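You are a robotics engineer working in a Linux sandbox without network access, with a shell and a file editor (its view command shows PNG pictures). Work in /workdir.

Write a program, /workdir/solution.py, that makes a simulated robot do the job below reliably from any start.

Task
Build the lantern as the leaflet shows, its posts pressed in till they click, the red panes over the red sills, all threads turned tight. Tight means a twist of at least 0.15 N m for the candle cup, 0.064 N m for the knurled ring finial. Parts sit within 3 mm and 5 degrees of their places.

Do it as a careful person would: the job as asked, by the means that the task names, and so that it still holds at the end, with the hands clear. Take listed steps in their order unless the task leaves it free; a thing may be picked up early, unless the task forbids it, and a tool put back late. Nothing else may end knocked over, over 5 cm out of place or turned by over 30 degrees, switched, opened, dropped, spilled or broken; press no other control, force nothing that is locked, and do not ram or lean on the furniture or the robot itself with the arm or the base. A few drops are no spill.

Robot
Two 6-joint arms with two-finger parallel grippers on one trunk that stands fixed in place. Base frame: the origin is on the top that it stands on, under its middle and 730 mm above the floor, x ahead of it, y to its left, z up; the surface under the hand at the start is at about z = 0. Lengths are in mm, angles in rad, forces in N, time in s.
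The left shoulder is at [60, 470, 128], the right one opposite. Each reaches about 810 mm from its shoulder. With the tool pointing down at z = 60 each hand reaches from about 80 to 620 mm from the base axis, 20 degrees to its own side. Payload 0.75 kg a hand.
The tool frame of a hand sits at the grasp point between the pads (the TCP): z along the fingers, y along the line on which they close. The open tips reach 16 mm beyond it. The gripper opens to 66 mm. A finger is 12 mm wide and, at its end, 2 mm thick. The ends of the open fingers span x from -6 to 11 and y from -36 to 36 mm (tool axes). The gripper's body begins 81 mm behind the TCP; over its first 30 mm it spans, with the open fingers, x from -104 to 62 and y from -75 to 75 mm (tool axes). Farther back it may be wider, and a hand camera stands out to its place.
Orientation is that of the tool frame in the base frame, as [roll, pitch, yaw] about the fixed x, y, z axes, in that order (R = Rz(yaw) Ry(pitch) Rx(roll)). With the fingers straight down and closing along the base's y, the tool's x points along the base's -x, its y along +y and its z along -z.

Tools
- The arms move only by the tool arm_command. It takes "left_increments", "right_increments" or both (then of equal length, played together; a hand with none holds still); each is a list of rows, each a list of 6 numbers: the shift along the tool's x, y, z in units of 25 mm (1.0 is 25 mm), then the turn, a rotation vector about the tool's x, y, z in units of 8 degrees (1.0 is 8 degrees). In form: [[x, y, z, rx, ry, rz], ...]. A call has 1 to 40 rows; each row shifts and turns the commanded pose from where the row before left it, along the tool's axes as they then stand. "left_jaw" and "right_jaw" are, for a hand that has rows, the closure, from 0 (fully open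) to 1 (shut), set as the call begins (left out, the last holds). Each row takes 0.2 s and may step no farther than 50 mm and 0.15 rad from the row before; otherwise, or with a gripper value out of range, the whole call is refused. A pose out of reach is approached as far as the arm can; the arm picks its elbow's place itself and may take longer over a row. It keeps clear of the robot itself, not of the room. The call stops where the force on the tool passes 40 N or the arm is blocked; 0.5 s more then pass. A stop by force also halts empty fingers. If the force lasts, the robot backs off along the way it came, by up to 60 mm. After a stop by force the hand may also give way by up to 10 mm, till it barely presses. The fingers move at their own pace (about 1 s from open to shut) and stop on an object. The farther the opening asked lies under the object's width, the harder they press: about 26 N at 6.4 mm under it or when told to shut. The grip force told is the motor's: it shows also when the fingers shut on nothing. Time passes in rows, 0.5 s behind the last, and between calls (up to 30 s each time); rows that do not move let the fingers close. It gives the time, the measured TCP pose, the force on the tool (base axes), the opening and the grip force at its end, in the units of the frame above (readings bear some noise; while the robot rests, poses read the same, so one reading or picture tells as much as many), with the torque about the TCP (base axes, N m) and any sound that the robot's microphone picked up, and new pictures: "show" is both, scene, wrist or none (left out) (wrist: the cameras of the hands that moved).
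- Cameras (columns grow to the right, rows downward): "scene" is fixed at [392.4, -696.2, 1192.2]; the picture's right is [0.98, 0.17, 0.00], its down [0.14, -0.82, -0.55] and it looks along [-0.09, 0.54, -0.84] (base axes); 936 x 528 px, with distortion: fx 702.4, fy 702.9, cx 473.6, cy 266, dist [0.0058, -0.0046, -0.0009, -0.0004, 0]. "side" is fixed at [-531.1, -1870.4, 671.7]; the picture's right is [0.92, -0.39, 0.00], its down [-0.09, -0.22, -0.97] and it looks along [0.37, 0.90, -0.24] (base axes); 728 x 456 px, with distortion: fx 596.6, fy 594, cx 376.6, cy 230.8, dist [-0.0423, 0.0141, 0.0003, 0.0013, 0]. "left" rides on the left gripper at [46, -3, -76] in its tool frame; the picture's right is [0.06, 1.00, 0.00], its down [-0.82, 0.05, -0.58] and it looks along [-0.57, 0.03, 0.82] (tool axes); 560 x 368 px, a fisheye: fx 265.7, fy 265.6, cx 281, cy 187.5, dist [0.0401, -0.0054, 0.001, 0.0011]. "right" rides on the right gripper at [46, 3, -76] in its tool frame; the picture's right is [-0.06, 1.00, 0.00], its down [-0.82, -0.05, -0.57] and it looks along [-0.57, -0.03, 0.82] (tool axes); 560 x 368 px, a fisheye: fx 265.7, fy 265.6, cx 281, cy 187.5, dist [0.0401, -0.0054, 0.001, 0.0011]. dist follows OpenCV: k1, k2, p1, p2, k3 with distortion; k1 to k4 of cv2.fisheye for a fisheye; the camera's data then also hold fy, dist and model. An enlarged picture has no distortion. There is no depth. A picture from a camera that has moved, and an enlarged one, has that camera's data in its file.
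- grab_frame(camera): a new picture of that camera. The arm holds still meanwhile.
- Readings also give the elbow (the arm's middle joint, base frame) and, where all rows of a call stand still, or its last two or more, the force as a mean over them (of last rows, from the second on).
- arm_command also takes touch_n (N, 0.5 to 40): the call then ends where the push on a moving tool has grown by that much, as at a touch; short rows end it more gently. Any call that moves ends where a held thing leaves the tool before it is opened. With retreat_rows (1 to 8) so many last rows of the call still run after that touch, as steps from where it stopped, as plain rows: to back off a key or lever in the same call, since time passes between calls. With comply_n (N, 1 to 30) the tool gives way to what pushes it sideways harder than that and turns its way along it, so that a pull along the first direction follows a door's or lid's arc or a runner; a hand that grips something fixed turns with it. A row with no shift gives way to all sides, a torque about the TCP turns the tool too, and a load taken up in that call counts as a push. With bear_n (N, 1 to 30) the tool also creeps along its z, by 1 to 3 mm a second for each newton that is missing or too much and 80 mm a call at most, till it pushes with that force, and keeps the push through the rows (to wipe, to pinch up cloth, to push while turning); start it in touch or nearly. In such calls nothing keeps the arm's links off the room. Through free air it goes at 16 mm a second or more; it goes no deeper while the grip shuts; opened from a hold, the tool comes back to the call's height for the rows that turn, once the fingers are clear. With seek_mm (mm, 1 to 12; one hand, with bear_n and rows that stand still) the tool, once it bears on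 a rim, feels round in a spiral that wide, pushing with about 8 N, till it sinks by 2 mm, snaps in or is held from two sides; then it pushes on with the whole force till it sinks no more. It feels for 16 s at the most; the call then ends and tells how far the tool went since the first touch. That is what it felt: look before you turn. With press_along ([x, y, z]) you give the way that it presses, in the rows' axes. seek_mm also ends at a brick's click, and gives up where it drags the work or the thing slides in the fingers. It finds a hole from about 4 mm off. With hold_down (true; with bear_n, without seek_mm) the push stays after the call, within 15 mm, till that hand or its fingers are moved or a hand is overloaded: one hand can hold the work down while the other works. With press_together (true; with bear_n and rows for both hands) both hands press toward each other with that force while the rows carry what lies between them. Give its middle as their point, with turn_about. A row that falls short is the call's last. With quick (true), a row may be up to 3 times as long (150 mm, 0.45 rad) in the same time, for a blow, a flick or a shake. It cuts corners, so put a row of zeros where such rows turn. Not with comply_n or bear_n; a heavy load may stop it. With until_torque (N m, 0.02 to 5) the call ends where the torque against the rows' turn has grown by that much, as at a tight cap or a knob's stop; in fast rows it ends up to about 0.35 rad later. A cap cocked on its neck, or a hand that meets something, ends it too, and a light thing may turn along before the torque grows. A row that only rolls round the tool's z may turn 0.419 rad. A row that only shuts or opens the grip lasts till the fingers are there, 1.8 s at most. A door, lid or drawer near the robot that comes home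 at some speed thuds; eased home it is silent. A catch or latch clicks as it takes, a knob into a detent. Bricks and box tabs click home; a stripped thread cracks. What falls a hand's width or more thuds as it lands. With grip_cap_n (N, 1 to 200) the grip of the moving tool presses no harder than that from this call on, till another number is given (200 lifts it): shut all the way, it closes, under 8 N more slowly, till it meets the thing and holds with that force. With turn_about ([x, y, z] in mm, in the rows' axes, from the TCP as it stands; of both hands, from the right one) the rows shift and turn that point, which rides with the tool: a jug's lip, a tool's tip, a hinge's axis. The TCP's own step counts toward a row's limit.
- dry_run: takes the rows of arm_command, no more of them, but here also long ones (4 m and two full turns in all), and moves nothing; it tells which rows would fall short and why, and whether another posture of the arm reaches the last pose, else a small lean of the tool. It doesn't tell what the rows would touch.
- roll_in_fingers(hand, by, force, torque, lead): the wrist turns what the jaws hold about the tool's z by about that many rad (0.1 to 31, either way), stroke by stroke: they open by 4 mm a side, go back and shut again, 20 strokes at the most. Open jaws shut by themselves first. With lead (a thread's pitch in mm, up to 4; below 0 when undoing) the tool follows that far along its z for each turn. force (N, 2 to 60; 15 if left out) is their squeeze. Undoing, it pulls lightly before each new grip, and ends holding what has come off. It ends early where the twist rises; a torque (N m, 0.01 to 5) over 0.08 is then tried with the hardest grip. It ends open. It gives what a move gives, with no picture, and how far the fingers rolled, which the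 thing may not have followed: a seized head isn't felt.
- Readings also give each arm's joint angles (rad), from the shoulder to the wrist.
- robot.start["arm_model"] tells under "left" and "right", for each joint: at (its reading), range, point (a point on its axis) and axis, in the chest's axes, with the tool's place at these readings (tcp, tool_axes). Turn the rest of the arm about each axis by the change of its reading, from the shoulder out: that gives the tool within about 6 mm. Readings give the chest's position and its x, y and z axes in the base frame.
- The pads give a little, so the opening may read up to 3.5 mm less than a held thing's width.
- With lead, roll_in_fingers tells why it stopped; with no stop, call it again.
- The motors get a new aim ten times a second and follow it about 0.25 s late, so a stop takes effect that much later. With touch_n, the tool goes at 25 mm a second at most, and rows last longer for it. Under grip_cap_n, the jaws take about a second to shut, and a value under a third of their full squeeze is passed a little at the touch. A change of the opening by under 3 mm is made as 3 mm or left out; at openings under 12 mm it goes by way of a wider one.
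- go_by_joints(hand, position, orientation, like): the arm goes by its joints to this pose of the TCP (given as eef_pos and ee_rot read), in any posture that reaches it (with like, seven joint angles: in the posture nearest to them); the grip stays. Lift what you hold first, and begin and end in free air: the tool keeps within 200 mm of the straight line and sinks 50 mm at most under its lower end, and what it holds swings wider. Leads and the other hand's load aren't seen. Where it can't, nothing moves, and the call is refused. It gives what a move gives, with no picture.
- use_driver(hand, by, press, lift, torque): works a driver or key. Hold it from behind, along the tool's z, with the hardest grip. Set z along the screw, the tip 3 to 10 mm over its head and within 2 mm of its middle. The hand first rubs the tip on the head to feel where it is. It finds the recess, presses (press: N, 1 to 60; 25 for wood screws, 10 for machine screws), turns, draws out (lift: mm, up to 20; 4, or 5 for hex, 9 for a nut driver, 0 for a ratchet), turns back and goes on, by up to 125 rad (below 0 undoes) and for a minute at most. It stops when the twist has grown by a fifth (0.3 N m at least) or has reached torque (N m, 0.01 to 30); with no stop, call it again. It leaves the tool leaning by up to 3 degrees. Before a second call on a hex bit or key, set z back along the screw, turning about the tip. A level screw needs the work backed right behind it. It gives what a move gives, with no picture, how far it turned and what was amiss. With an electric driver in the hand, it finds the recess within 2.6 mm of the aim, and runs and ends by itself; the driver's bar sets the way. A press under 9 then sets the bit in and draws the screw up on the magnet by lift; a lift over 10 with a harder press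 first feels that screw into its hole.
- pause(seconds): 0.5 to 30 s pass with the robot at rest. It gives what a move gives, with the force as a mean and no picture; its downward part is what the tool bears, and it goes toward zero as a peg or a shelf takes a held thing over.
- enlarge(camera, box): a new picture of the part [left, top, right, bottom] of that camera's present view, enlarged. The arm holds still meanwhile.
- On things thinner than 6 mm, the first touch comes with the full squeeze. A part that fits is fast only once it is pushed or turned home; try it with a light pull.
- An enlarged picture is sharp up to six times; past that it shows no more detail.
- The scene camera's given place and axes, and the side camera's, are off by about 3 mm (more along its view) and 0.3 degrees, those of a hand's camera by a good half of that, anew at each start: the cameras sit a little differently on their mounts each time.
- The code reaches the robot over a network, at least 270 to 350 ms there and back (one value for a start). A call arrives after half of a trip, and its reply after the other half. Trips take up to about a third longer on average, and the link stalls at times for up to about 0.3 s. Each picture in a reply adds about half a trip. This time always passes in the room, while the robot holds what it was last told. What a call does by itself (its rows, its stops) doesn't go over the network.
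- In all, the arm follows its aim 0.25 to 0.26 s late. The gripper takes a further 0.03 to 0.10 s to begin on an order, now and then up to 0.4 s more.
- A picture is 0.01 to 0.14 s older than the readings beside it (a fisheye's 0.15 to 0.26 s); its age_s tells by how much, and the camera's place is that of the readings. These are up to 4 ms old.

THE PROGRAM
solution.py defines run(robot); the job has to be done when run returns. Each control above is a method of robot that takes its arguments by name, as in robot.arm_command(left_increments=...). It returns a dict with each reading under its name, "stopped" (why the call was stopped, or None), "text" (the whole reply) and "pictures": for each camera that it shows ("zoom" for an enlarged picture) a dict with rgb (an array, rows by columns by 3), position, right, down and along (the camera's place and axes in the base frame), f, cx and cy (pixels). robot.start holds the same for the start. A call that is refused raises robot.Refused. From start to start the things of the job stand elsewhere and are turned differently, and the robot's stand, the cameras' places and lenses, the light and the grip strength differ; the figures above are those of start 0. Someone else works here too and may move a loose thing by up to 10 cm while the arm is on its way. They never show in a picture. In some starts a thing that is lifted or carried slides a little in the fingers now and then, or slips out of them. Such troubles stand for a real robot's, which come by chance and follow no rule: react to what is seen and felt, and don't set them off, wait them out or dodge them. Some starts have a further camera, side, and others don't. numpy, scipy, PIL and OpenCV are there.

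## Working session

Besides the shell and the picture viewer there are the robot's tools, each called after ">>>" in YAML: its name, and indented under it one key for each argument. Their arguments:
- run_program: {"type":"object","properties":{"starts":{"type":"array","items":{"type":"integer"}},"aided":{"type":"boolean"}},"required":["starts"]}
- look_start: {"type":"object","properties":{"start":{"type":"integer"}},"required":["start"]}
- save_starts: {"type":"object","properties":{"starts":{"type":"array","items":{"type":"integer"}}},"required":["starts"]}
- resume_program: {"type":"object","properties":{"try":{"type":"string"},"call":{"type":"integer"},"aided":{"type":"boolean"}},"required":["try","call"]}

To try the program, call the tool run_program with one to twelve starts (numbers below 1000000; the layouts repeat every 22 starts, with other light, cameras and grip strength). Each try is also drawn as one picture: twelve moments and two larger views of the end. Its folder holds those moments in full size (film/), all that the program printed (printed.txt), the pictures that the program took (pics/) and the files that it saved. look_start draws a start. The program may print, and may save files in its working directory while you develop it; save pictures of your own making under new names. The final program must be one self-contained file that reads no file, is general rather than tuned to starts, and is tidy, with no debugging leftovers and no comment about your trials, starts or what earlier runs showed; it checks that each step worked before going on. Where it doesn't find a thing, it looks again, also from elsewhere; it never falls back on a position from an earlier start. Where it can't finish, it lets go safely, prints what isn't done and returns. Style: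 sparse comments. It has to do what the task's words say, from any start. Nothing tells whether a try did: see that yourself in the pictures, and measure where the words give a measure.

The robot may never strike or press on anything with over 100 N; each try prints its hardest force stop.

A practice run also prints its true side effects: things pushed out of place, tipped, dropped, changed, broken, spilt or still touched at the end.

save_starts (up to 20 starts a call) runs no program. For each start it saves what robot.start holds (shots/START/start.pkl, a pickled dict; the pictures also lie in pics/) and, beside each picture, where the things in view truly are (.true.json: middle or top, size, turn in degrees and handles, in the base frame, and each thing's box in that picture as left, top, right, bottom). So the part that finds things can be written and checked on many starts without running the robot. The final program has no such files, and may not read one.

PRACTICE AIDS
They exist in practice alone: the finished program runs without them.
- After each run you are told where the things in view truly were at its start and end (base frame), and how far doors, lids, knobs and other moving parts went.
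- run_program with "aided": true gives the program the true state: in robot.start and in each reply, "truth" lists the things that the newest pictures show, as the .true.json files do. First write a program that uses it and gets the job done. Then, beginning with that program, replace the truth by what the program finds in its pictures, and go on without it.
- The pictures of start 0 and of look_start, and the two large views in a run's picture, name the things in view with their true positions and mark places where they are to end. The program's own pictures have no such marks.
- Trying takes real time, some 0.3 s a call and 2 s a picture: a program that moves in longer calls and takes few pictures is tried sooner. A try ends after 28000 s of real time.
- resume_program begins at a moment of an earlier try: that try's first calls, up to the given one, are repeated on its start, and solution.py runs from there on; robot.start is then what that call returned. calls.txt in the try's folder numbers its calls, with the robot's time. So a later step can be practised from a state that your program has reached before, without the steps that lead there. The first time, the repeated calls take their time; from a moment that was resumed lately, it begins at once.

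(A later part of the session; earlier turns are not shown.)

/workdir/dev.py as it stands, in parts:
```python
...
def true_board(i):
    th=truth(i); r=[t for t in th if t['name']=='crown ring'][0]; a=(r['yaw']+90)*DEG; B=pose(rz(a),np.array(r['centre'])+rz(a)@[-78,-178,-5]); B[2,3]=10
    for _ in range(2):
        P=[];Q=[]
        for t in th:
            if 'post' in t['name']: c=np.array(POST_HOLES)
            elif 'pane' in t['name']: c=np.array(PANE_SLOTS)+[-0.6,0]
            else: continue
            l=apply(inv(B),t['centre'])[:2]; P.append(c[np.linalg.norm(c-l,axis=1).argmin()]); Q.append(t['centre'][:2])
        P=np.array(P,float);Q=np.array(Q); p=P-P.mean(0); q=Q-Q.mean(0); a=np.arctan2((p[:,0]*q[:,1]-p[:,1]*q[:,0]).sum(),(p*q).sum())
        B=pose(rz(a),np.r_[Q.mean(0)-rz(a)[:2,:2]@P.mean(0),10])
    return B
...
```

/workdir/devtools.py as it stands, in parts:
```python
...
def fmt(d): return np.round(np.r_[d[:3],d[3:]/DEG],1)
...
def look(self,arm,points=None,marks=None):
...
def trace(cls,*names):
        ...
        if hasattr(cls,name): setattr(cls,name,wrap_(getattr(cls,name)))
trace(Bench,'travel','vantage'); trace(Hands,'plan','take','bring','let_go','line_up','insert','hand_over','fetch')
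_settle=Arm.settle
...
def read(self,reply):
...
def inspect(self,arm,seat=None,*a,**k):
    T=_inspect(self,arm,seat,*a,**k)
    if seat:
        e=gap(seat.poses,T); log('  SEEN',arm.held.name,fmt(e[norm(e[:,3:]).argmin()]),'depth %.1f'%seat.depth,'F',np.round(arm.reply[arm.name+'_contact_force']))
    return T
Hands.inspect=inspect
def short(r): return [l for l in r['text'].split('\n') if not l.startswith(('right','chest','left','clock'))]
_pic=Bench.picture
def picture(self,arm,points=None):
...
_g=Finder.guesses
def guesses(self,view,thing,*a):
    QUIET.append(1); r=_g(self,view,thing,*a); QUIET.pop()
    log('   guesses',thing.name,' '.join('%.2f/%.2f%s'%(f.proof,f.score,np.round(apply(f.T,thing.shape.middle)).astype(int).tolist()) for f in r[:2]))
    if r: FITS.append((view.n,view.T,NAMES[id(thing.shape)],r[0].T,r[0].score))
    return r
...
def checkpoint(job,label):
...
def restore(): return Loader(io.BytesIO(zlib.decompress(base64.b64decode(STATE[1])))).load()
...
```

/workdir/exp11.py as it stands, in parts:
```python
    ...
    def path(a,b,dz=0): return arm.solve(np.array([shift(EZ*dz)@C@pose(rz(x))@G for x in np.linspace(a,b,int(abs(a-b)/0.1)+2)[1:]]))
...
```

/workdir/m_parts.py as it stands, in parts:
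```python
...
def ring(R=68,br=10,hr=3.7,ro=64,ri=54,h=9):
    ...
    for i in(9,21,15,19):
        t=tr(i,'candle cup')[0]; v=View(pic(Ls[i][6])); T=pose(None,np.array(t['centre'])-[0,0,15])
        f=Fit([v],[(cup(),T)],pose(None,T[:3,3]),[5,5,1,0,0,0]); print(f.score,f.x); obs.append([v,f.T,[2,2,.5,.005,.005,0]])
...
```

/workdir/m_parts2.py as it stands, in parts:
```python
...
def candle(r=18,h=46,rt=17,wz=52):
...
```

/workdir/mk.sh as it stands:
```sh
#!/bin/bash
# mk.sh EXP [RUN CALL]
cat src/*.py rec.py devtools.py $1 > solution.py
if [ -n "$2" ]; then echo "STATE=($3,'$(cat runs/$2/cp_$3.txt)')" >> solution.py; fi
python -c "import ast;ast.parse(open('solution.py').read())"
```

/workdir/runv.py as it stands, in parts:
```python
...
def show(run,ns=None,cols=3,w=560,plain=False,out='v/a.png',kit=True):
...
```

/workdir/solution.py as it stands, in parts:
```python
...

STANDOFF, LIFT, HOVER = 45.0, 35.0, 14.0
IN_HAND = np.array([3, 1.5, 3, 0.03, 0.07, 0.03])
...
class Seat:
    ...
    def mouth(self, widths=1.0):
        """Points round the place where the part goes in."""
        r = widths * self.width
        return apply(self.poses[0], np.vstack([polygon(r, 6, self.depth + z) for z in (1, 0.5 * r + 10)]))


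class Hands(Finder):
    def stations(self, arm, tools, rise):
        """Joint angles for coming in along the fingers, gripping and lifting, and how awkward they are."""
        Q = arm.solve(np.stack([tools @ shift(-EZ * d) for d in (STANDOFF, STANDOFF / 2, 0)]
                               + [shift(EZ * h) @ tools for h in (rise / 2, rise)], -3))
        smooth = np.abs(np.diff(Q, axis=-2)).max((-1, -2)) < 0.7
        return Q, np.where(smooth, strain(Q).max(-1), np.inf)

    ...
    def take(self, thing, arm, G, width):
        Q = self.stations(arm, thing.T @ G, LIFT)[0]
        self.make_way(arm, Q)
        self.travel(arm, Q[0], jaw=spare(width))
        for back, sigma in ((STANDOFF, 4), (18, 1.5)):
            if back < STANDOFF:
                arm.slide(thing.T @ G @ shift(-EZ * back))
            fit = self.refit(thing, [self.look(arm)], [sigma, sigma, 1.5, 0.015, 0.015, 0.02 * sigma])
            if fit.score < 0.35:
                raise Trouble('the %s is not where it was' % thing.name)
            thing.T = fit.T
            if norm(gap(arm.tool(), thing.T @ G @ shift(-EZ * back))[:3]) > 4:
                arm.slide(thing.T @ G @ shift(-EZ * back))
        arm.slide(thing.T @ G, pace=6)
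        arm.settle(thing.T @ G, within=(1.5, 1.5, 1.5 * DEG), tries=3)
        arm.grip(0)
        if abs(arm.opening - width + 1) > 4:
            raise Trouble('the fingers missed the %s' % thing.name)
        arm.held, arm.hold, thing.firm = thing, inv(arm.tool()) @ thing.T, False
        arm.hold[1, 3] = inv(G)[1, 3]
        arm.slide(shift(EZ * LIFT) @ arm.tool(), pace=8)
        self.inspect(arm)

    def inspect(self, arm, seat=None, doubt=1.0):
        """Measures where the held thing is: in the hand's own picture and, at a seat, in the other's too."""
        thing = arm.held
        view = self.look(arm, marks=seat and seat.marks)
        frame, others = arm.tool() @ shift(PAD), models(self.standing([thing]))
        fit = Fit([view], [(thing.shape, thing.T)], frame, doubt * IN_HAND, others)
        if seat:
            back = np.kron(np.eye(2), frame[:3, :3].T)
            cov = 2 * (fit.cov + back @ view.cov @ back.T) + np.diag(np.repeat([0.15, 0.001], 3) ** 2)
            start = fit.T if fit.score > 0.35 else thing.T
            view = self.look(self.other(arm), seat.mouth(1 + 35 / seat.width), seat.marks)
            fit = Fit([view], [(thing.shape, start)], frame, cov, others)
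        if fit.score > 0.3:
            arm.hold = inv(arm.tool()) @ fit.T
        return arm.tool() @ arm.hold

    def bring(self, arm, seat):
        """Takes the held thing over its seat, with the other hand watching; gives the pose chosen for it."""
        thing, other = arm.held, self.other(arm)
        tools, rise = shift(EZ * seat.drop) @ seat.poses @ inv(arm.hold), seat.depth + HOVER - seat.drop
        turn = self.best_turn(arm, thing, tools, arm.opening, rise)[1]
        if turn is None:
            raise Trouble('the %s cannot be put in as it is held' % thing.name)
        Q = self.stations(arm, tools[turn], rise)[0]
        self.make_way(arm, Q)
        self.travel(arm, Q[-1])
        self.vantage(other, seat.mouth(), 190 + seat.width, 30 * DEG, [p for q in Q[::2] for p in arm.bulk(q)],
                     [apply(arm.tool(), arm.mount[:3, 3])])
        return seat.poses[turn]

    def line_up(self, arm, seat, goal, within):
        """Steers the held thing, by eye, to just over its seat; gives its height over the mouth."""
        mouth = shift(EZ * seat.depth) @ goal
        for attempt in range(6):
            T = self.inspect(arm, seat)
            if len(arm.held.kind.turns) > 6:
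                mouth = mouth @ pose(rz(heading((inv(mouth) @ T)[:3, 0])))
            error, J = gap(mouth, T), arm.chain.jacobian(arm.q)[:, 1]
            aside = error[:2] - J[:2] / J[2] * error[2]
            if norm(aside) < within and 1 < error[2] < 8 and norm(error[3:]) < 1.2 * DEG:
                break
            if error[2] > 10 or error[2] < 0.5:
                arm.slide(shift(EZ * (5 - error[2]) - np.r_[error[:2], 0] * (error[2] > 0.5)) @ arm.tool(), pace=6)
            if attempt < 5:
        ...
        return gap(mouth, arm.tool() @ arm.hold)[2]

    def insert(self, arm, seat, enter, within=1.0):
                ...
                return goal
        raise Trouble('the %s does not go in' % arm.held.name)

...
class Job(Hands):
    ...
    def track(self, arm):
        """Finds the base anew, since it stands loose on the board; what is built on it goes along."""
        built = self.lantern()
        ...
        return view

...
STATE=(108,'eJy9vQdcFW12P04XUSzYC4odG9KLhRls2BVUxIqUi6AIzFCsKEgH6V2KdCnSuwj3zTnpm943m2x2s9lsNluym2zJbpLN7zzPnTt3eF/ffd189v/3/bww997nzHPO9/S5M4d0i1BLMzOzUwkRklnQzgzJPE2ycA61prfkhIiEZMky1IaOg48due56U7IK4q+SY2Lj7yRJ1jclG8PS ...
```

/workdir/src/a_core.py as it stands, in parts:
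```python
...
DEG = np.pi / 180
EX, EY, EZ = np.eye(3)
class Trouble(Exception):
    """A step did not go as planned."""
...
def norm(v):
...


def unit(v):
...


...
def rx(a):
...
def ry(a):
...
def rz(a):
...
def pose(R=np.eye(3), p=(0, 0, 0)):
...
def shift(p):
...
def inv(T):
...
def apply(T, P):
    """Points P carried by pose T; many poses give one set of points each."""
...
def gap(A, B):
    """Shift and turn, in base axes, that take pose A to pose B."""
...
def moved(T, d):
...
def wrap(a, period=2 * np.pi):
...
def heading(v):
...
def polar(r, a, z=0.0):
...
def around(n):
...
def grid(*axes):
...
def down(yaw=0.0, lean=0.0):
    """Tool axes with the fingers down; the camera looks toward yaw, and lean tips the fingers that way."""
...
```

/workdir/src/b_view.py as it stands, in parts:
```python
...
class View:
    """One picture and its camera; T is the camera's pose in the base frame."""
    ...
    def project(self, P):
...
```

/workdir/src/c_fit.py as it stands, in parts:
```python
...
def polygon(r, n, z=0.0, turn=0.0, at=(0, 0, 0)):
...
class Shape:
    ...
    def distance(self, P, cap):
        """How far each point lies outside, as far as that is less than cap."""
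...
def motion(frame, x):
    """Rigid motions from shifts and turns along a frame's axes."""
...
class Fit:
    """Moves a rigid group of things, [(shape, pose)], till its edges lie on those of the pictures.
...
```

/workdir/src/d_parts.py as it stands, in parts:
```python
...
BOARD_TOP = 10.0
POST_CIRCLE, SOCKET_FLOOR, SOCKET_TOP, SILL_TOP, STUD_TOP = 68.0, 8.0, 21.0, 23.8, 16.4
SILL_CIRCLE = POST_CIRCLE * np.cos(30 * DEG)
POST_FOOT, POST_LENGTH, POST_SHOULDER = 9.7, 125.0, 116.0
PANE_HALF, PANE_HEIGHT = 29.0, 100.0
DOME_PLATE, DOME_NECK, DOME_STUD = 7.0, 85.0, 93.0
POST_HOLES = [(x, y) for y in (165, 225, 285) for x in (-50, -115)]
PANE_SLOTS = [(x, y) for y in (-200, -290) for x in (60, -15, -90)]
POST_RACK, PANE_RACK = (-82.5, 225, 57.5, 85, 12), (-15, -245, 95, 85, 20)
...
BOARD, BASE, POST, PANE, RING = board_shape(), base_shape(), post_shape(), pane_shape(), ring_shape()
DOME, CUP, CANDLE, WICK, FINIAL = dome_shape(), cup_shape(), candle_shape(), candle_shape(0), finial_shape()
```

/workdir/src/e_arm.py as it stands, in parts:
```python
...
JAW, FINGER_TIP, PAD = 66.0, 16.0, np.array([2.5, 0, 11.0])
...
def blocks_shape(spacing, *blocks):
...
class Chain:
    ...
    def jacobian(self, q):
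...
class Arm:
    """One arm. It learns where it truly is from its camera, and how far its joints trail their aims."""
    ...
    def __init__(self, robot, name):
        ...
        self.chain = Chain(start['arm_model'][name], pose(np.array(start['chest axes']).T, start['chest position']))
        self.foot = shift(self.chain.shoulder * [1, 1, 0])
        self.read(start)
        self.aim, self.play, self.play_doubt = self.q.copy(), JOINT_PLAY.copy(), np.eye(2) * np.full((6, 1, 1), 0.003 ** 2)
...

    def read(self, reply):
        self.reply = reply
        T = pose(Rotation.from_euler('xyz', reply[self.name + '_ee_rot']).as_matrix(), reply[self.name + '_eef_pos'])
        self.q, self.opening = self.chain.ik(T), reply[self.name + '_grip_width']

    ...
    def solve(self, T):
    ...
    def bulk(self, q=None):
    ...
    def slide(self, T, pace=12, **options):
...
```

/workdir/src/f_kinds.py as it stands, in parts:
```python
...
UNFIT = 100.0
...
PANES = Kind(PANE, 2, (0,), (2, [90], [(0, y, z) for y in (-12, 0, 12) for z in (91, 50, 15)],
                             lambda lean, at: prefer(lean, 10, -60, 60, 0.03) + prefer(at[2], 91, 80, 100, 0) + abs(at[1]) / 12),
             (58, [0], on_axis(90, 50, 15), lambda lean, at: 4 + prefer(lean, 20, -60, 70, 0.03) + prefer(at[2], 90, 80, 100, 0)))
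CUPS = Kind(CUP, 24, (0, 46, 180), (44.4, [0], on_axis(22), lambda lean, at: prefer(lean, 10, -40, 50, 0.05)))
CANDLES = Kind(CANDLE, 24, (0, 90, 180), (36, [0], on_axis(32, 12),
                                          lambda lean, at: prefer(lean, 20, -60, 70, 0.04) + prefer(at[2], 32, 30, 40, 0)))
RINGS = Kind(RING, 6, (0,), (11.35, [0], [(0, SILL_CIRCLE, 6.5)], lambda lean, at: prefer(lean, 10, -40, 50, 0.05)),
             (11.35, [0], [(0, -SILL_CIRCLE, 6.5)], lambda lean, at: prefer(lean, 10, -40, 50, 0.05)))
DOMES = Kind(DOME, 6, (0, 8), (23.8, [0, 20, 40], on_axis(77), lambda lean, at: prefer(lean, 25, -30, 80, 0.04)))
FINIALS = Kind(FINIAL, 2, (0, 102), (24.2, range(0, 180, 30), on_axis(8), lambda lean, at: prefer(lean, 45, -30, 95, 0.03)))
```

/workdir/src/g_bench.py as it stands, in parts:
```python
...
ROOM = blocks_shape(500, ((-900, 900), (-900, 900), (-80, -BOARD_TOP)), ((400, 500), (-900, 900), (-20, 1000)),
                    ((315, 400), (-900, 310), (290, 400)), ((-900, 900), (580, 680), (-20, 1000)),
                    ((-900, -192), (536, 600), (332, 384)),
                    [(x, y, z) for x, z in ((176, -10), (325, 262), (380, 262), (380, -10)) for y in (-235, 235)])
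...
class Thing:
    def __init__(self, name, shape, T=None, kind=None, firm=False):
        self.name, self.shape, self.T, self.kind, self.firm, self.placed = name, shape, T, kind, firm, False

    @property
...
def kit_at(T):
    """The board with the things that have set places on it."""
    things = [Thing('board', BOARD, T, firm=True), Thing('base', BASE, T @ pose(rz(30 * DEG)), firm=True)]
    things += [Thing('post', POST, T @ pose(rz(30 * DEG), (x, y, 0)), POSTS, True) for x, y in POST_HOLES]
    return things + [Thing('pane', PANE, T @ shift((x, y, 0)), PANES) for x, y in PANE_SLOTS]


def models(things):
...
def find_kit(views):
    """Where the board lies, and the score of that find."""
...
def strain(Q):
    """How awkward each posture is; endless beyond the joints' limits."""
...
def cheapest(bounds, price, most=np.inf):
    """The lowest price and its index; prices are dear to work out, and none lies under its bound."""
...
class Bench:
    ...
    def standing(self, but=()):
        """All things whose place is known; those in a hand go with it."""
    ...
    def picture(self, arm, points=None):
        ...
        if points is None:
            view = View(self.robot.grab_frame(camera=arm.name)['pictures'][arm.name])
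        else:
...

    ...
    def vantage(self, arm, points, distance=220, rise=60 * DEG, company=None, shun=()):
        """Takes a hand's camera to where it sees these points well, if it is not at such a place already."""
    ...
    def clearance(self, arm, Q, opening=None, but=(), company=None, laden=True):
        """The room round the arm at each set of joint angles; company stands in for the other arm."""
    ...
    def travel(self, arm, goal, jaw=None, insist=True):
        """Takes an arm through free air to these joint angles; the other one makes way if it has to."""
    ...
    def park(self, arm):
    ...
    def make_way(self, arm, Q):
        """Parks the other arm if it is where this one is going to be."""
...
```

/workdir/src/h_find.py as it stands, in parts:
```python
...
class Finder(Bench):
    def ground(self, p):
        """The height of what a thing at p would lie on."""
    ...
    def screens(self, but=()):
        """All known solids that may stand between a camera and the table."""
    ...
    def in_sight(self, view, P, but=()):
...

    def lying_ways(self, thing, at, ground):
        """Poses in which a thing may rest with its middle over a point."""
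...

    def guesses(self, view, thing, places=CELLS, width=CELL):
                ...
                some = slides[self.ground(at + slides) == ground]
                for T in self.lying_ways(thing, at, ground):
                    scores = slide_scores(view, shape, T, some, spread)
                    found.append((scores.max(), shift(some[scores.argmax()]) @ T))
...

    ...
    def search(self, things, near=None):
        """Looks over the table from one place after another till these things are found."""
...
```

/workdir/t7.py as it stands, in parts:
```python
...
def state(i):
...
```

```bash
cd /workdir && export OMP_NUM_THREADS=1 OPENBLAS_NUM_THREADS=1 && cat > src/i_hands.py <<'E'


# ---------------------------------------------------------------- taking and placing

STANDOFF, LIFT, HOVER = 45.0, 35.0, 14.0
IN_HAND = np.array([3, 1.5, 3, 0.03, 0.07, 0.03])


def spare(width):
    return min(width + 18, JAW)


class Seat:
    """Where a part belongs on its carrier: it goes in from depth above, and is let go at drop above or less."""

    def __init__(self, carrier, local, depth=0.0, width=20.0, drop=0.0, final=True):
        self.carrier, self.local, self.depth, self.width, self.drop, self.final = carrier, local, depth, width, drop, final

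    @property
    def poses(self):
        return self.carrier.T @ self.local

    def mouth(self, more=0.0):
        """Points round the place where the part goes in."""
        r = self.width + more
        return self.poses[0][:3, 3] + np.vstack([polygon(r, 6, self.depth + z) for z in (1 - 0.4 * more, 0.5 * r + 10)])

    def error(self, thing, T):
        """How far a thing at T is from the nearest of its poses in this seat."""
        errors = gap(self.poses, T)
        error = errors[norm(errors[:, 3:]).argmin()]
        return error * [1, 1, 1, 1, 1, len(self.local) <= 6]


class Hands(Finder):
    def lantern(self):
        return [t for t in self.things if t.placed]

    def stations(self, arm, tools, rise):
        """Joint angles for coming in along the fingers, gripping and lifting, and how awkward they are."""
        Q = arm.solve(np.stack([tools @ shift(-EZ * d) for d in (STANDOFF, STANDOFF / 2, 0)]
                               + [shift(EZ * h) @ tools for h in (rise / 2, rise)], -3))
        smooth = np.abs(np.diff(Q, axis=-2)).max((-1, -2)) < 0.7
        return Q, np.where(smooth, strain(Q).max(-1), np.inf)

    def best_turn(self, arm, thing, tools, width, rise, least=0.5):
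        Q, bounds = self.stations(arm, tools, rise)

        def price(i):
            room = self.clearance(arm, Q[i, 2], spare(width), [thing], [], False)[0]
            if room > least:
                room = min(room, self.clearance(arm, Q[i], spare(width), [thing], [], False).min())
            return bounds[i] + 12 / (room - least + 1.5) if room > least else np.inf
        return cheapest(bounds, price)

    def plan(self, thing, seat, most=UNFIT):
        """The cost of the arm and grip that best serve a thing both where it lies and at a seat, and that choice."""
        kind, choices = thing.kind, []
        lowered, rise = shift(EZ * seat.drop) @ seat.poses, seat.depth + HOVER - seat.drop
        for arm in self.arms:
            for G, width, cost in kind.grips:
                cost = cost if seat.final else min(0.3 * cost, 2)
                if cost < UNFIT:
                    ends = (thing.T @ kind.turns @ G, width, thing.sunk + LIFT), (lowered @ G, width, rise)
                    bound = cost + sum(self.stations(arm, e[0], e[2])[1].min() for e in ends)
                    choices.append([bound, cost, arm, G, width, ends])

        def price(i):
            _, cost, arm, G, width, ends = choices[i]
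            there, turn = self.best_turn(arm, thing, *ends[0])
            choices[i][3] = None if turn is None else kind.turns[turn] @ G
            return np.inf if turn is None else cost + there + self.best_turn(arm, thing, *ends[1])[0]

        cost, best = cheapest([c[0] for c in choices], price, most)
        return cost, best is not None and choices[best][2:5]

    def refit(self, thing, views, sigma, **options):
        return Fit(views, [(thing.shape, thing.T)], shift(thing.centre), sigma, models(self.standing([thing])), **options)

    def take(self, thing, arm, G, width):
        Q = self.stations(arm, thing.T @ G, thing.sunk + LIFT)[0]
        self.make_way(arm, Q)
        self.travel(arm, Q[0], jaw=spare(width))
        thing.firm = False
        for back, sigma in ((STANDOFF, 4), (18, 1.5)):
            if back < STANDOFF:
                arm.slide(thing.T @ G @ shift(-EZ * back))
            fit = self.refit(thing, [self.look(arm)], sigma * np.array([1, 1, 0.7, 0.01, 0.01, 0.02]))
            if fit.score < 0.35:
                thing.lose()
                raise Trouble('the %s is not where it was' % thing.name)
            thing.T = fit.T
            if norm(gap(arm.tool(), thing.T @ G @ shift(-EZ * back))[:3]) > 4:
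                arm.slide(thing.T @ G @ shift(-EZ * back))
        arm.slide(thing.T @ G, pace=6)
        arm.settle(thing.T @ G, within=(1.5, 1.5, 1.5 * DEG), tries=3)
        arm.grip(0)
        if abs(arm.opening - width + 1.5) > 4:
            thing.lose()
            raise Trouble('the fingers missed the %s' % thing.name)
        arm.held, arm.hold, thing.home = thing, inv(arm.tool()) @ thing.T, thing.T
        arm.hold[1, 3] += (inv(arm.hold @ G) @ np.r_[PAD, 1])[1]
        arm.slide(shift(EZ * (thing.sunk + LIFT)) @ arm.tool(), pace=8)
        self.inspect(arm)

    def inspect(self, arm, seat=None):
        """Measures where the held thing is: in the hand's own picture and, at a seat, in the other's too."""
        thing, marks = arm.held, seat and seat.final and self.lantern()
        view = self.look(arm, marks=marks)
        frame, others = arm.tool() @ shift(PAD), models(self.standing([thing]))
        fit = Fit([view], [(thing.shape, thing.T)], frame, IN_HAND, others)
        if fit.score < 0.45:
            fit = max(fit, Fit([view], [(thing.shape, thing.T)], frame, IN_HAND * [3, 1, 4, 1, 4, 2], others), key=lambda f: f.score)
        if seat:
            back = np.kron(np.eye(2), frame[:3, :3].T)
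            cov = 2 * (fit.cov + back @ view.cov @ back.T) + np.diag(np.repeat([0.15, 0.001], 3) ** 2)
            start = fit.T if fit.score > 0.35 else thing.T
            fit = Fit([self.look(self.other(arm), seat.mouth(35), marks)], [(thing.shape, start)], frame, cov, others)
        if fit.score > 0.3:
            arm.hold = inv(arm.tool()) @ fit.T
        return arm.tool() @ arm.hold

    def bring(self, arm, seat):
        """Takes the held thing over its seat, with the other hand watching; gives the pose chosen for it."""
        thing, other = arm.held, self.other(arm)
        tools, rise = shift(EZ * seat.drop) @ seat.poses @ inv(arm.hold), seat.depth + HOVER - seat.drop
        turn = self.best_turn(arm, thing, tools, arm.opening, rise, -2)[1]
        if turn is None:
            raise Trouble('the %s cannot be put in as it is held' % thing.name)
        Q = self.stations(arm, tools[turn], rise)[0]
        self.make_way(arm, Q)
        self.travel(arm, Q[-1])
        if seat.depth:
            self.vantage(other, seat.mouth(), 190 + seat.width, 30 * DEG, [p for q in Q[::2] for p in arm.bulk(q)],
                         [apply(arm.tool(), arm.mount[:3, 3])])
        return seat.poses[turn]

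    def line_up(self, arm, seat, goal, within):
        """Steers the held thing, by eye, to just over its seat; gives its height over the mouth."""
        mouth = shift(EZ * seat.depth) @ goal
        for attempt in range(6):
            T = self.inspect(arm, seat)
            if len(seat.local) > 6:
                mouth = mouth @ pose(rz(heading((inv(mouth) @ T)[:3, 0])))
            error, J = gap(mouth, T), arm.chain.jacobian(arm.q)[:, 1]
            aside = error[:2] - J[:2] / J[2] * error[2]
            if norm(aside) < within and 1 < error[2] < 8 and norm(error[3:]) < 1.2 * DEG:
                break
            if error[2] > 10 or error[2] < 0.5:
                arm.slide(shift(EZ * (5 - error[2]) - np.r_[error[:2], 0] * (error[2] > 0.5)) @ arm.tool(), pace=6)
            if attempt < 5:
                arm.settle(mouth @ inv(arm.hold), arm.hold[:3, 3], above=4, within=(0.6 * within, 1.8, 0.7 * DEG))
        return gap(mouth, arm.tool() @ arm.hold)[2]

    def insert(self, arm, seat, enter, within):
        """Starts the held thing into its seat, at least enter deep."""
        goal = self.bring(arm, seat)
        for attempt in range(5):
            arm.dip(self.line_up(arm, seat, goal, within) + enter + 3)
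            if gap(goal, self.inspect(arm, seat))[2] < seat.depth - enter:
                return
        raise Trouble('the %s does not go in' % arm.held.name)

    def lower(self, arm, seat):
        """Guides a thing that has entered its seat down, as far as the fingers have room."""
        for stretch in range(5):
            error = seat.error(arm.held, arm.tool() @ arm.hold)
            heights = np.linspace(error[2], 0.5, 30)
            tools = shift(EZ * heights[:, None]) @ moved(arm.tool() @ arm.hold, -error) @ inv(arm.hold)
            room = self.clearance(arm, arm.solve(tools), spare(arm.opening), laden=False)
            last = np.flatnonzero(np.cumprod((room > 2.5) | (heights >= min(seat.drop, error[2])) | (not seat.drop)))[-1]
            if error[2] - heights[last] < 1.5:
                return
            arm.slide(tools[min(last, np.argmin(np.abs(error[2] - 45 - heights)))], pace=5)
            if error[2] - heights[last] < 45:
                return
            self.inspect(arm, seat)

    def let_go(self, arm):
        thing = arm.held
        thing.T, arm.held = arm.tool() @ arm.hold, None
        arm.grip(spare(arm.opening))
        return thing

    def withdraw(self, arm):
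        arm.slide(arm.tool() @ shift(-EZ * STANDOFF))

    def set_down(self, arm, seat):
        goal = self.bring(arm, seat)
        self.inspect(arm)
        arm.slide(shift(EZ * 6) @ goal @ inv(arm.hold), pace=6)
        self.inspect(arm)
        arm.slide(goal @ inv(arm.hold), pace=3)
        arm.settle(goal @ inv(arm.hold), within=(2, 1, 2 * DEG), tries=2)
        self.let_go(arm)
        self.withdraw(arm)

    def lay_out(self, thing, seat):
        """Lays a thing down in a roomy place, so that it can be taken in a grip that serves its seat."""
        spots = grid(np.arange(120, 500, 30), np.arange(-420, 450, 30), [30])
        room = np.min([shape.distance(apply(inv(T), spots + EZ * 35), 200) for shape, T in self.screens([thing]) if shape is not ROOM
                       and shape is not BOARD], 0)
        level = np.ptp([self.ground(spots + step) for step in polygon(norm(thing.shape.high - thing.shape.middle) + 10, 8)], axis=0) == 0
        T, board, best = thing.T, self.things[0], (UNFIT, None, None)
        for at in spots[np.argsort(norm(spots - [200, 0, 0]) / 8 - np.minimum(room, 110) * level)[:4]]:
            for R in [rz(yaw) @ T[:3, :3] for yaw in around(8)] + thing.kind.rests[:1]:
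                thing.T = self.lying_way(thing, R, at, self.ground(at))
                stop = Seat(board, (inv(board.T) @ thing.T)[None], final=False)
                later, choice = self.plan(thing, seat, best[0])
                thing.T = T
                if choice:
                    first, choice = self.plan(thing, stop, best[0] - later)
                    best = (first + later, choice, stop) if choice else best
            if best[1]:
                self.take(thing, *best[1])
                return self.set_down(best[1][0], best[2])
        raise Trouble('no way to grip the %s' % thing.name)
E
cat > src/j_job.py <<'E'


# ---------------------------------------------------------------- threads

class Spanner:
    """Turns a round part about the vertical with the fingers, stroke by stroke."""

    def __init__(self, job, thing, height, width, longest):
        self.job, self.thing, self.height, self.width = job, thing, height, width
        options = []
        for arm in job.arms:
            yaws = heading(thing.centre - arm.chain.shoulder) + np.linspace(0.5, -0.5, 41) * longest
            for lean in np.arange(0, 61, 10) * DEG:
                Q = arm.solve(self.tools(yaws, lean))
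                fine = (strain(Q) < 5) & (job.clearance(arm, Q, spare(width), [thing], []) > 1.5)
                runs = np.split(np.arange(len(yaws)), np.flatnonzero(np.diff(fine)) + 1)
                options += [(np.ptp(yaws[r]) - 1.5 * lean, arm, lean, yaws[r]) for r in runs if fine[r[0]] and len(r) > 5]
        if not options:
            raise Trouble('no room to turn the %s' % thing.name)
        self.arm, self.lean, self.yaws = max(options, key=lambda o: o[0])[1:]
        self.yaw = self.yaws[0]
        job.make_way(self.arm, self.arm.solve(self.tools(self.yaws[::4], self.lean)))
        job.travel(self.arm, self.arm.solve(self.tools(self.yaw, self.lean) @ shift(-EZ * STANDOFF)), jaw=spare(width))
        self.measure(2)
        self.arm.slide(self.tools(self.yaw, self.lean), pace=8)

    def tools(self, yaws, lean):
        return pose(down(yaws, lean), apply(self.thing.T, EZ * self.height)) @ shift(-PAD * [0.4, 1, 1])

    def swing(self, yaw, sink=0.0):
        yaws = np.linspace(self.yaw, yaw, int(abs(yaw - self.yaw) / 0.08) + 2)[1:]
        self.yaw = yaw
        if not self.arm.follow(self.arm.solve(shift(-EZ * sink) @ self.tools(yaws, self.lean)), pace=35 - 20 * self.lean):
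            raise Trouble('the hand was stopped at the %s' % self.thing.name)

    def measure(self, sigma=1.0, turn=0.1):
        view = self.job.look(self.arm, marks=[t for t in self.job.lantern() if t is not self.thing])
        fit = self.job.refit(self.thing, [view], [0.7 * sigma, 0.7 * sigma, sigma, 0.01, 0.01, turn])
        if fit.score < 0.35:
            raise Trouble('the %s is not on its stud' % self.thing.name)
        self.thing.T = fit.T

    def grasp(self, squeeze):
        self.arm.settle(self.tools(self.yaw, self.lean), within=(0.8, 1.5, 1.5 * DEG), tries=3)
        self.arm.grip(0, squeeze)

    def turn(self, by):
        """Turns on clockwise, as far as the stroke allows; gives the twist that the wrist then feels."""
        self.swing(max(self.yaw - by, self.yaws[-1]), 2.5)
        return self.arm.reply[self.arm.name + '_torque'][2]

    def rewind(self):
        self.arm.grip(spare(self.width))
        self.swing(self.yaws[0])

    def leave(self):
        self.arm.grip(spare(self.width))
        self.job.withdraw(self.arm)


# ---------------------------------------------------------------- the job

def upright(turns, at, yaw=0.0):
    return pose(rz(yaw + around(turns)), at)


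class Job(Hands):
    def survey(self):
        scene = View(self.robot.start['pictures']['scene'])
        scene.blockers = [(s, inv(scene.T) @ T, 8) for arm in self.arms for s, T in arm.parts()]
        T, score = find_kit([scene])
        self.things = kit_at(pose(rz(heading(T[:3, 0])), [T[0, 3], T[1, 3], BOARD_TOP]))
        self.board, self.base = self.things[:2]
        self.base.placed = True
        loose = [Thing(name, kind.shape, None, kind) for name, kind in (
            ('dome', DOMES), ('crown ring', RINGS), ('candle', CANDLES), ('candle cup', CUPS), ('finial', FINIALS))]
        self.dome, self.ring, self.candle, self.cup, self.finial = loose
        self.things += loose
        for arm in self.arms:
            self.look(arm)
        self.search(loose)

    def redness(self, patches, normal):
        """How red each patch, (thing, points on it), is; seen from where its face shows."""
        points = [apply(thing.T, P) for thing, P in patches]
        centre, readings = np.mean(points, (0, 1)), [[] for _ in patches]
        arm, shun = self.arms[int(centre[1] < 0)], []
        for attempt in range(4):
            self.vantage(arm, np.vstack(points), 280, 45 * DEG, shun=shun)
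            view = self.look(arm)
            shun.append(view.T[:3, 3])
            for (thing, _), P, found in zip(patches, points, readings):
                P = P[self.in_sight(view, P, [thing]) & (np.abs(unit(P - view.T[:3, 3]) @ thing.T[:3, :3] @ normal) > 0.25)]
                u, v = np.rint(view.project(P)).astype(int).T
                found += list(np.log((view.rgb[v, u, 0] + 10.0) / (view.rgb[v, u, 1] + 10.0)))
            values = np.array([np.median(found) if len(found) > 5 else np.nan for found in readings])
            if np.diff(np.sort(values))[2] > 0.15 and np.isfinite(values).all():
                break
        return np.nan_to_num(values, nan=np.nanmean(values))

    def sort_colours(self):
        """Tells the red panes from the brass ones, and finds the red sills."""
        panes = [t for t in self.things if t.kind is PANES]
        red = self.redness([(t, grid([-2], range(-20, 21, 8), range(40, 95, 8))) for t in panes], EX)
        for pane, rank in zip(panes, np.argsort(np.argsort(red))):
            pane.name = 'red pane' if rank > 2 else 'brass pane'
        top = grid(SILL_CIRCLE + np.array([-2, 0, 2]), range(-15, 16, 5), [SILL_TOP])
        red = self.redness([(self.base, top @ rz(a + 30 * DEG).T) for a in around(6)], EZ)
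        self.first_red = int(red[1::2].sum() > red[::2].sum())

    def track(self, arm):
        """Finds the base anew, since it stands loose on the board; what is built on it goes along."""
        built = self.lantern()
        view = self.look(arm, marks=[t for t in self.standing(built) if t.firm])
        fit = Fit([view], models(built), self.base.T, (4, 4, 0.5, 0.003, 0.003, 0.03), models(self.standing(built)))
        if view.score > 0.4 and fit.score > 0.4:
            level = motion(self.base.T, fit.x * [1, 1, 0, 0, 0, 1])
            for thing in built:
                thing.T = level @ thing.T

    def face_wick(self, candle):
        """Makes sure which end of the candle has the wick."""
        arm = self.arms[int(candle.centre[1] < 0)]
        self.vantage(arm, candle.corners, 200, 60 * DEG)
        self.look(arm)
        view, ends = self.picture(arm, candle.centre + 1.5 * (candle.corners - candle.centre)), []
        for T in (candle.T, candle.T @ pose(rx(np.pi), 2 * CANDLE.middle)):
            T = Fit([view], [(CANDLE, T)], shift(candle.centre), (3, 3, 3, 0.06, 0.06, 0.06)).T
            wick = Fit([view], [(WICK, T)], shift(apply(T, EZ * 48)), np.repeat([0.6, 0.05], 3), search=False, reach=6)
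            ends.append((wick.score if wick.count > 2 else 0.45, T))
        candle.T = max(ends, key=lambda end: end[0])[1]

    # ------------------------------------------------------------ one part

    def fetch(self, parts, seat):
        """Gets the handiest of some like parts into a hand."""
        for part in parts:
            if part.T is None:
                self.search([part], part.last)
        parts = [part for part in parts if part.T is not None]
        if not parts:
            raise Trouble('it is nowhere to be seen')
        if parts[0].kind is CANDLES and parts[0].T[2, 2] < 0.9:
            self.face_wick(parts[0])
        for attempt in range(2):
            best = UNFIT, None, None
            for part in parts:
                cost, choice = self.plan(part, seat, best[0])
                best = (cost, choice, part) if choice else best
            if best[1]:
                self.take(best[2], *best[1])
                return best[1][0]
            self.lay_out(parts[0], seat)
        raise Trouble('no way to grip it')

    def examine(self, arm, thing, seat):
        """Measures, with this hand's camera, how far a part is from its seat."""
        view = self.look(arm, np.vstack([thing.corners, seat.mouth(20)]), [t for t in self.lantern() if t is not thing])
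        fit = self.refit(thing, [view], [1.5, 1.5, 3, 0.02, 0.02, 0.03])
        if fit.score > 0.35:
            thing.T = fit.T
        return seat.error(thing, thing.T)

    def mount(self, name, seat, enter, within, finish):
        parts = [t for t in self.things if t.name == name and not t.placed]
        arm = self.fetch(parts, seat)
        self.insert(arm, seat, enter, within)
        finish(arm, seat)
        self.track(self.other(arm))

    def seat_loosely(self, arm, seat):
        self.lower(arm, seat)
        thing = self.let_go(arm)
        self.withdraw(arm)
        thing.T = moved(thing.T, -seat.error(thing, thing.T))
        error = self.examine(self.other(arm), thing, seat)
        thing.placed = thing.firm = True

    def press_home(self, arm, seat):
        """Takes a post by its pin, so that the fingertips bear on its shoulder, and presses till it clicks."""
        self.lower(arm, seat)
        post = self.let_go(arm)
        post.T = moved(post.T, 2 * np.eye(6)[2] - seat.error(post, post.T))
        tool = arm.tool()
        tool = pose(down(heading(tool[:3, 1]) - np.pi / 2, np.arccos(-tool[2, 2])), apply(post.T, EZ * 125)) @ shift(-PAD)
        arm.slide(tool)
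        arm.settle(tool, within=(1, 1, 1.5 * DEG))
        arm.grip(0)
        arm.heard.clear()
        for force in range(4, 29, 4):
            if not arm.follow([arm.q], push=-EZ * force) or 'snap' in arm.heard:
                break
        arm.follow([arm.q])
        arm.grip(30)
        self.withdraw(arm)
        post.T = moved(post.T, -seat.error(post, post.T))
        error = self.examine(self.other(arm), post, seat)
        post.placed = post.firm = True

    def screw_cup(self, arm, seat):
        cup = self.let_go(arm)
        self.withdraw(arm)
        spanner = Spanner(self, cup, 22, 44.4, 4.4)
        for stroke in range(20):
            spanner.grasp(8)
            twist = 0
            while spanner.yaw > spanner.yaws[-1] and twist < 0.14:
                twist = spanner.turn(0.9)
            spanner.rewind()
            spanner.measure()
            if twist >= 0.14 and seat.error(cup, cup.T)[2] < 1.5:
                break
        for squeeze in (14, 20, 26):
            spanner.grasp(squeeze)
            if any(spanner.turn(0.1) > 0.26 for _ in range(8)):
                break
            spanner.rewind()
        spanner.leave()
        cup.T = moved(cup.T, -seat.error(cup, cup.T))
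        cup.placed = cup.firm = True

    def screw_finial(self, arm, seat):
        finial = self.let_go(arm)
        self.withdraw(arm)
        spanner = Spanner(self, finial, 9, 24.2, 2.5)
        for stroke in range(30):
            spanner.grasp(12)
            before, span = finial.T, np.ptp(spanner.yaws)
            spanner.turn(span)
            spanner.rewind()
            finial.T = before @ pose(rz(-span / 2))
            spanner.measure(turn=span / 2)
            turned = -wrap(heading((inv(before) @ finial.T)[:3, 0]) + span / 2, np.pi) + span / 2
            log('TURNED', turned, span, fmt(seat.error(finial, finial.T)))
            if turned < 0.15 * span:
                break
        spanner.leave()
        finial.placed = True

    def steps(self):
        """The leaflet's steps: the part, its seat, how deep it has to enter, how closely it is lined up, and the finish."""
        base, left = self.base, self.arms[0].chain.shoulder
        yield 'candle cup', Seat(base, upright(24, EZ * CUP_FOOT), STUD_TOP - CUP_FOOT, 24), 1.5, 0.7, self.screw_cup
        yield 'candle', Seat(base, upright(24, EZ * (CUP_FOOT + 14)), 16, 24), 4, 1.0, self.seat_loosely
        for a in sorted(around(6), key=lambda a: -norm(apply(base.T, polar(POST_CIRCLE, a)) - left)):
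            seat = Seat(base, upright(6, polar(POST_CIRCLE, a, POST_FOOT)), SOCKET_TOP - POST_FOOT, 12)
            yield 'post', seat, 3, 1.2, self.press_home
        for k in sorted(range(6), key=lambda k: -abs(apply(base.T, polar(1e6, (k * 60 + 30) * DEG)) @ [1, 1.7, 0])):
            a = (k * 60 + 30) * DEG
            seat = Seat(base, upright(2, polar(SILL_CIRCLE, a, SILL_TOP), a), POST_FOOT + POST_LENGTH - SILL_TOP, 34, 28)
            yield 'red pane' if k % 2 == self.first_red else 'brass pane', seat, 14, 0.8, self.seat_loosely
        yield 'crown ring', Seat(base, upright(6, EZ * RING_SEAT), 9, 70), 4, 1.0, self.seat_loosely
        yield 'dome', Seat(base, upright(6, EZ * DOME_SEAT), DOME_PLATE, 70), 3.5, 0.7, self.seat_loosely
        yield 'finial', self.finial_seat(self.dome, 0), 1.5, 0.7, self.screw_finial

    def finial_seat(self, carrier, height):
        return Seat(carrier, upright(24, EZ * (height + DOME_NECK)), DOME_STUD - DOME_NECK, 14)

    def ready_finial(self):
        """Moves the finial away while there is room, if the lantern would later be in the way of the hand."""
        seat = self.finial_seat(self.base, DOME_SEAT)
        self.things.append(Thing('lantern', LANTERN, self.base.T))
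        try:
            if not self.plan(self.finial, seat, 14)[1]:
                self.lay_out(self.finial, seat, self.things[-1])
        finally:
            self.things = [t for t in self.things if t.shape is not LANTERN]
E
python - <<'E'
s=open('src/i_hands.py').read()
s=s.replace('''    def lay_out(self, thing, seat):
        """Lays a thing down in a roomy place, so that it can be taken in a grip that serves its seat."""
''','''    def plan_past(self, coming, *job):
        """The plan for a time when some more things will be standing."""
        present = self.things
        self.things = present + coming
        result = self.plan(*job)
        self.things = present
        return result

    def lay_out(self, thing, seat, coming=[]):
        """Lays a thing down in a roomy place, so that it can be taken in a grip that serves its seat."""
''').replace("later, choice = self.plan(thing, seat, best[0])","later, choice = self.plan_past(coming, thing, seat, best[0])")
s=s.replace("for shape, T in self.screens([thing]) if shape is not ROOM\n                       and shape is not BOARD], 0)","for shape, T in self.screens([thing]) + models(coming)\n                       if shape not in (ROOM, BOARD)], 0)")
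open('src/i_hands.py','w').write(s)
s=open('src/j_job.py').read()
a=s.index("        seat = self.finial_seat(self.base, DOME_SEAT)")
s=s[:a]+'''        seat, coming = self.finial_seat(self.base, DOME_SEAT), [Thing('lantern', LANTERN, self.base.T)]
        if not self.plan_past(coming, self.finial, seat, 14)[1]:
            self.lay_out(self.finial, seat, coming)
'''
s=s.replace("def upright(","LANTERN = blocks_shape(500, np.vstack([polygon(r, 6, z) for r, z in ((89, 0), (80, 140), (50, 165), (15, 195))]))\n\n\ndef upright(")
open('src/j_job.py','w').write(s)
s=open('src/h_find.py').read()
a=s.index("    def lying_ways"); b=s.index("    def guesses")
s=s[:a]+'''    def lying_way(self, thing, R, at, ground):
        """The pose in which a thing rests, turned by R, with its middle over a point."""
        return pose(R, np.r_[(at - R @ thing.shape.middle)[:2], ground - (thing.shape.corners @ R[2]).min()])

'''+s[b:]
s=s.replace("""                for T in self.lying_ways(thing, at, ground):
""","""                for R in thing.kind.rests:
                    T = self.lying_way(thing, R, at, ground)
""")
open('src/h_find.py','w').write(s)
s=open('src/g_bench.py').read()
s=s.replace("""    def __init__(self, name, shape, T=None, kind=None, firm=False):
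        self.name, self.shape, self.T, self.kind, self.firm, self.placed = name, shape, T, kind, firm, False
""",'''    """firm: it may serve as a landmark; sunk: how deep it stands in a rack; last: where it was before it was lost."""

    def __init__(self, name, shape, T=None, kind=None, firm=False, sunk=0.0):
        self.name, self.shape, self.T, self.kind, self.firm, self.sunk = name, shape, T, kind, firm, sunk
        self.placed, self.last = False, None

    def lose(self):
        self.T, self.last, self.sunk = None, self.centre, 0.0
''')
s=s.replace("POSTS, True) for x, y","POSTS, True, POST_RACK[4]) for x, y").replace("T @ shift((x, y, 0)), PANES) for x, y","T @ pose(ry(-1.5 * DEG), (x, y, 0)), PANES, False, PANE_RACK[4]) for x, y")
open('src/g_bench.py','w').write(s)
s=open('src/i_hands.py').read().replace("STANDOFF, LIFT, HOVER = 45.0, 35.0, 14.0","STANDOFF, LIFT, HOVER = 45.0, 24.0, 14.0"); open('src/i_hands.py','w').write(s)
s=open('src/d_parts.py').read()
s=s.replace("DOME_PLATE, DOME_NECK, DOME_STUD = 7.0, 85.0, 93.0\n","DOME_PLATE, DOME_NECK, DOME_STUD = 7.0, 85.0, 93.0\nCUP_FOOT, RING_SEAT, DOME_SEAT = 8.8, 125.7, 127.7\n"); open('src/d_parts.py','w').write(s)
s=open('src/e_arm.py').read()
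s=s.replace("""        self.foot = shift(self.chain.shoulder * [1, 1, 0])
""","""        self.foot, self.heard = shift(self.chain.shoulder * [1, 1, 0]), set()
""").replace("""        self.reply = reply
""","""        self.reply = reply
        self.heard.update(str(reply.get('heard')).replace(',', ' ').split())
""")
open('src/e_arm.py','w').write(s)
s=open('devtools.py').read()
s=s.replace("""        e=gap(seat.poses,T); log('  SEEN',arm.held.name,fmt(e[norm(e[:,3:]).argmin()]),""","""        log('  SEEN',arm.held.name,fmt(seat.error(None,T)),""")
s=s.replace("'hand_over','fetch')","'lower','lay_out','set_down')").replace("trace(Hands,'plan',","trace(Hands,")
s=s.replace("def short(r)","""def logged(cls,name,show):
    f=getattr(cls,name)
    def g(self,*a,**k):
        r=f(self,*a,**k); log('  ='+name,*show(self,r,*a)); return r
    setattr(cls,name,g)
logged(Job,'examine',lambda s,r,arm,t,seat:(t.name,fmt(r)))
logged(Job,'redness',lambda s,r,*a:(r,))
logged(Job,'track',lambda s,r,*a:(fmt(gap(s.board.T@pose(rz(30*DEG)),s.base.T)),))
logged(Hands,'take',lambda s,r,t,arm,G,w:(t.name,arm.name,'lean %.0f'%(np.arctan2(-G[2,0],-G[2,2])/DEG if 0 else np.arccos(-G[2,2])/DEG),'w',arm.opening,'hold',fmt(gap(inv(G),arm.hold))))
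logged(Spanner,'turn',lambda s,r,*a:('%.2f'%r,'lean %.0f'%(s.lean/DEG),'span %.1f'%np.ptp(s.yaws),np.round(s.arm.reply[s.arm.name+'_contact_force'])))
def short(r)""")
open('devtools.py','w').write(s)
E
cat > exp12.py <<'E'

STOP=99
def body(robot):
    if STATE: j=restore()
    else:
        j=Job(robot); j.survey(); j.done=0
        for t in j.things[-5:]: log('FOUND',t.name,None if t.T is None else (t.centre.round(),round(np.arccos(t.T[2,2])/DEG)))
        j.sort_colours(); j.track(j.arms[0]); checkpoint(j,'survey'); 
    if not j.done: j.ready_finial()
    for k,step in enumerate(list(j.steps())):
        if j.done<=k<STOP:
            log('STEP',k,step[0]); j.mount(*step); j.done=k+1; checkpoint(j,step[0])
E
./mk.sh exp12.py
cat > sim.py <<'E'
"""kinematic dry run of the whole job, with perfect sight"""
from t7 import *
log=lambda *a:None; fmt=lambda d:d
def follow(self,path,pace=26,push=None,jaw=None,**k):
    self.q=np.array(path[-1]); self.opening=self.opening if jaw is None else jaw; return True
def settle(self,T,point=PAD,above=0,**k): self.q=self.solve(shift(EZ*above)@T); return True
def grip(self,o,f=200): self.opening=o if o else W[0]-1.5
def dip(self,d): self.q=self.solve(shift(-EZ*d)@self.tool())
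Arm.follow,Arm.settle,Arm.grip,Arm.dip=follow,settle,grip,dip; W=[0]
class F:
    def __init__(s,T): s.T=T; s.score=s.proof=.9
Bench.look=lambda s,*a,**k:None; Hands.refit=lambda s,t,*a,**k:F(t.T); Hands.inspect=lambda s,arm,seat=None:arm.tool()@arm.hold
Job.track=Job.face_wick=lambda s,*a:None
_take=Hands.take
def take(s,t,arm,G,w): W[0]=w; OUT.append('%s%d%s'%(arm.name[0],round(np.arccos(-G[2,2])/DEG),'e'*(w==58))); _take(s,t,arm,G,w)
Hands.take=take
def screw(height,width,longest):
    def f(s,arm,seat):
        t=s.let_go(arm); s.withdraw(arm); sp=Spanner(s,t,height,width,longest); OUT.append('(%s%d/%.1f)'%(sp.arm.name[0],round(sp.lean/DEG),np.ptp(sp.yaws))); sp.leave(); t.T=moved(t.T,-seat.error(t,t.T)); t.placed=True
    return f
Job.screw_cup=screw(22,44.4,4.4); Job.screw_finial=screw(9,24.2,2.5)
_lg=Hands.let_go
def let_go(s,arm):
    if arm.held.kind is PANES: OUT.append('v%d'%((arm.tool()@arm.hold)[2,3]-33.8))
    return _lg(s,arm)
Hands.let_go=let_go
for i in map(int,sys.argv[1:]):
    j,d=state(i); OUT=[]; t0=time.time(); j.base.placed=True; j.first_red=0
    j.dome,j.ring,j.candle,j.cup,j.finial=d.values(); j.ring.name='crown ring'; j.cup.name='candle cup'
    for k,t in enumerate(j.things[8:14]): t.name=['red pane','brass pane'][k>2]
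    try:
        j.ready_finial(); OUT.append('%.0fs'%(time.time()-t0))
        for step in j.steps(): OUT.append('|'); j.mount(*step)
        for a in j.arms: j.park(a)
    except Trouble as e:
        import traceback; OUT.append('TROUBLE %s %s'%(e,[f.name for f in traceback.extract_tb(e.__traceback__)][1:]))
    print('%2d'%i,' '.join(OUT).replace(' | ','|'),'%.0fs'%(time.time()-t0),flush=True)
E
timeout 500 python sim.py 0 1 2 3 4 5 > o1.txt 2>&1 & timeout 500 python sim.py 11 12 13 14 15 16 > o2.txt 2>&1; wait; cat o1.txt o2.txt
```

```text
 0 0s|l20 (l0/4.4)|r30|l20|l20|l20|l20|l20|l20|l20 v0|l50 v3|r60 v10|l30 v0|l50 v10|r40 v0|l0|l20|l90 (l0/2.5) 15s
 1 r100 5s|l0 (l0/4.4)|r50|l20|l20|l20|l20|l20|l20|l40 v0|r60 v10|r40 v0|r30 v0|r40 v0|r20 v0|l0|l20|l90 TROUBLE the left arm cannot reach there ['mount', 'f', '__init__', 'slide', 'line'] 25s
 2 0s|l10 (l0/4.4)|r60|l20|l20|l20|l20|l20|l20|l30 v0|l50 v3|r50 v3|r30 v0|r50 v3|r30 v0|l0|l20|l90 (l10/2.5) TROUBLE the left arm cannot reach there ['mount', 'f', 'leave', 'withdraw', 'slide', 'line'] 16s
 3 0s|l10 TROUBLE the left arm cannot reach there ['mount', 'f', '__init__', 'slide', 'line'] 3s
 4 0s|l10 (l0/4.4)|r70|l20|l20|l20|l20|l20|l20|l30 v0|l50 v10|r50 v3|r30 v0|r40 v0|r30 v0|l0|l20|l80 TROUBLE the left arm cannot reach there ['mount', 'f', '__init__', 'slide', 'line'] 15s
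 5 l110 6s|l10 (l0/4.4)|r20|l20|l20|l20|l20|l20|l20|l40 v0|l60 v10|r50 v3|r30 v0|r50 v3|r30 v0|l0|l20|r80 TROUBLE the left arm cannot reach there ['mount', 'f', '__init__', 'slide', 'line'] 32s
11 TROUBLE no way to grip the finial ['ready_finial', 'lay_out'] 17s
12 l100 8s|l10 (l0/4.4)|r10|l20|l20|l20|l20|l20|l20|l30 v0|l50 v3|r50 v3|r20 v0|r40 v0|r30 v0|l0|l20|l70 (l0/2.5) TROUBLE the left arm cannot reach there ['mount', 'f', 'leave', 'withdraw', 'slide', 'line'] 27s
13 l110 6s|l0 (l0/4.4)|r20|l20|l20|l20|l20|l20|l20|l30 v0|l50 v3|r50 v3|r30 v0|r50 v3|r30 v0|l0|l20|l70 (l0/2.5) TROUBLE the left arm cannot reach there ['mount', 'f', 'leave', 'withdraw', 'slide', 'line'] 22s
14 TROUBLE no way to grip the finial ['ready_finial', 'lay_out'] 17s
15 r100 4s|l20 (l0/4.4)|r60|l20|l20|l20|l20|l20|l20|l40 v0|l60 v10|r50 v3|r30 v0|r50 v3|r30 v0|l0|l20|l80 TROUBLE the left arm cannot reach there ['mount', 'f', '__init__', 'slide', 'line'] 29s
16 r130 5s|l0 (l0/4.4)|r20|l20|l20|l20|l20|l20|l20|l30 v0|l50 v3|r50 v3|r30 v0|r50 v3|r30 v0|l0|l20|r70 (l0/2.5) 20s
```

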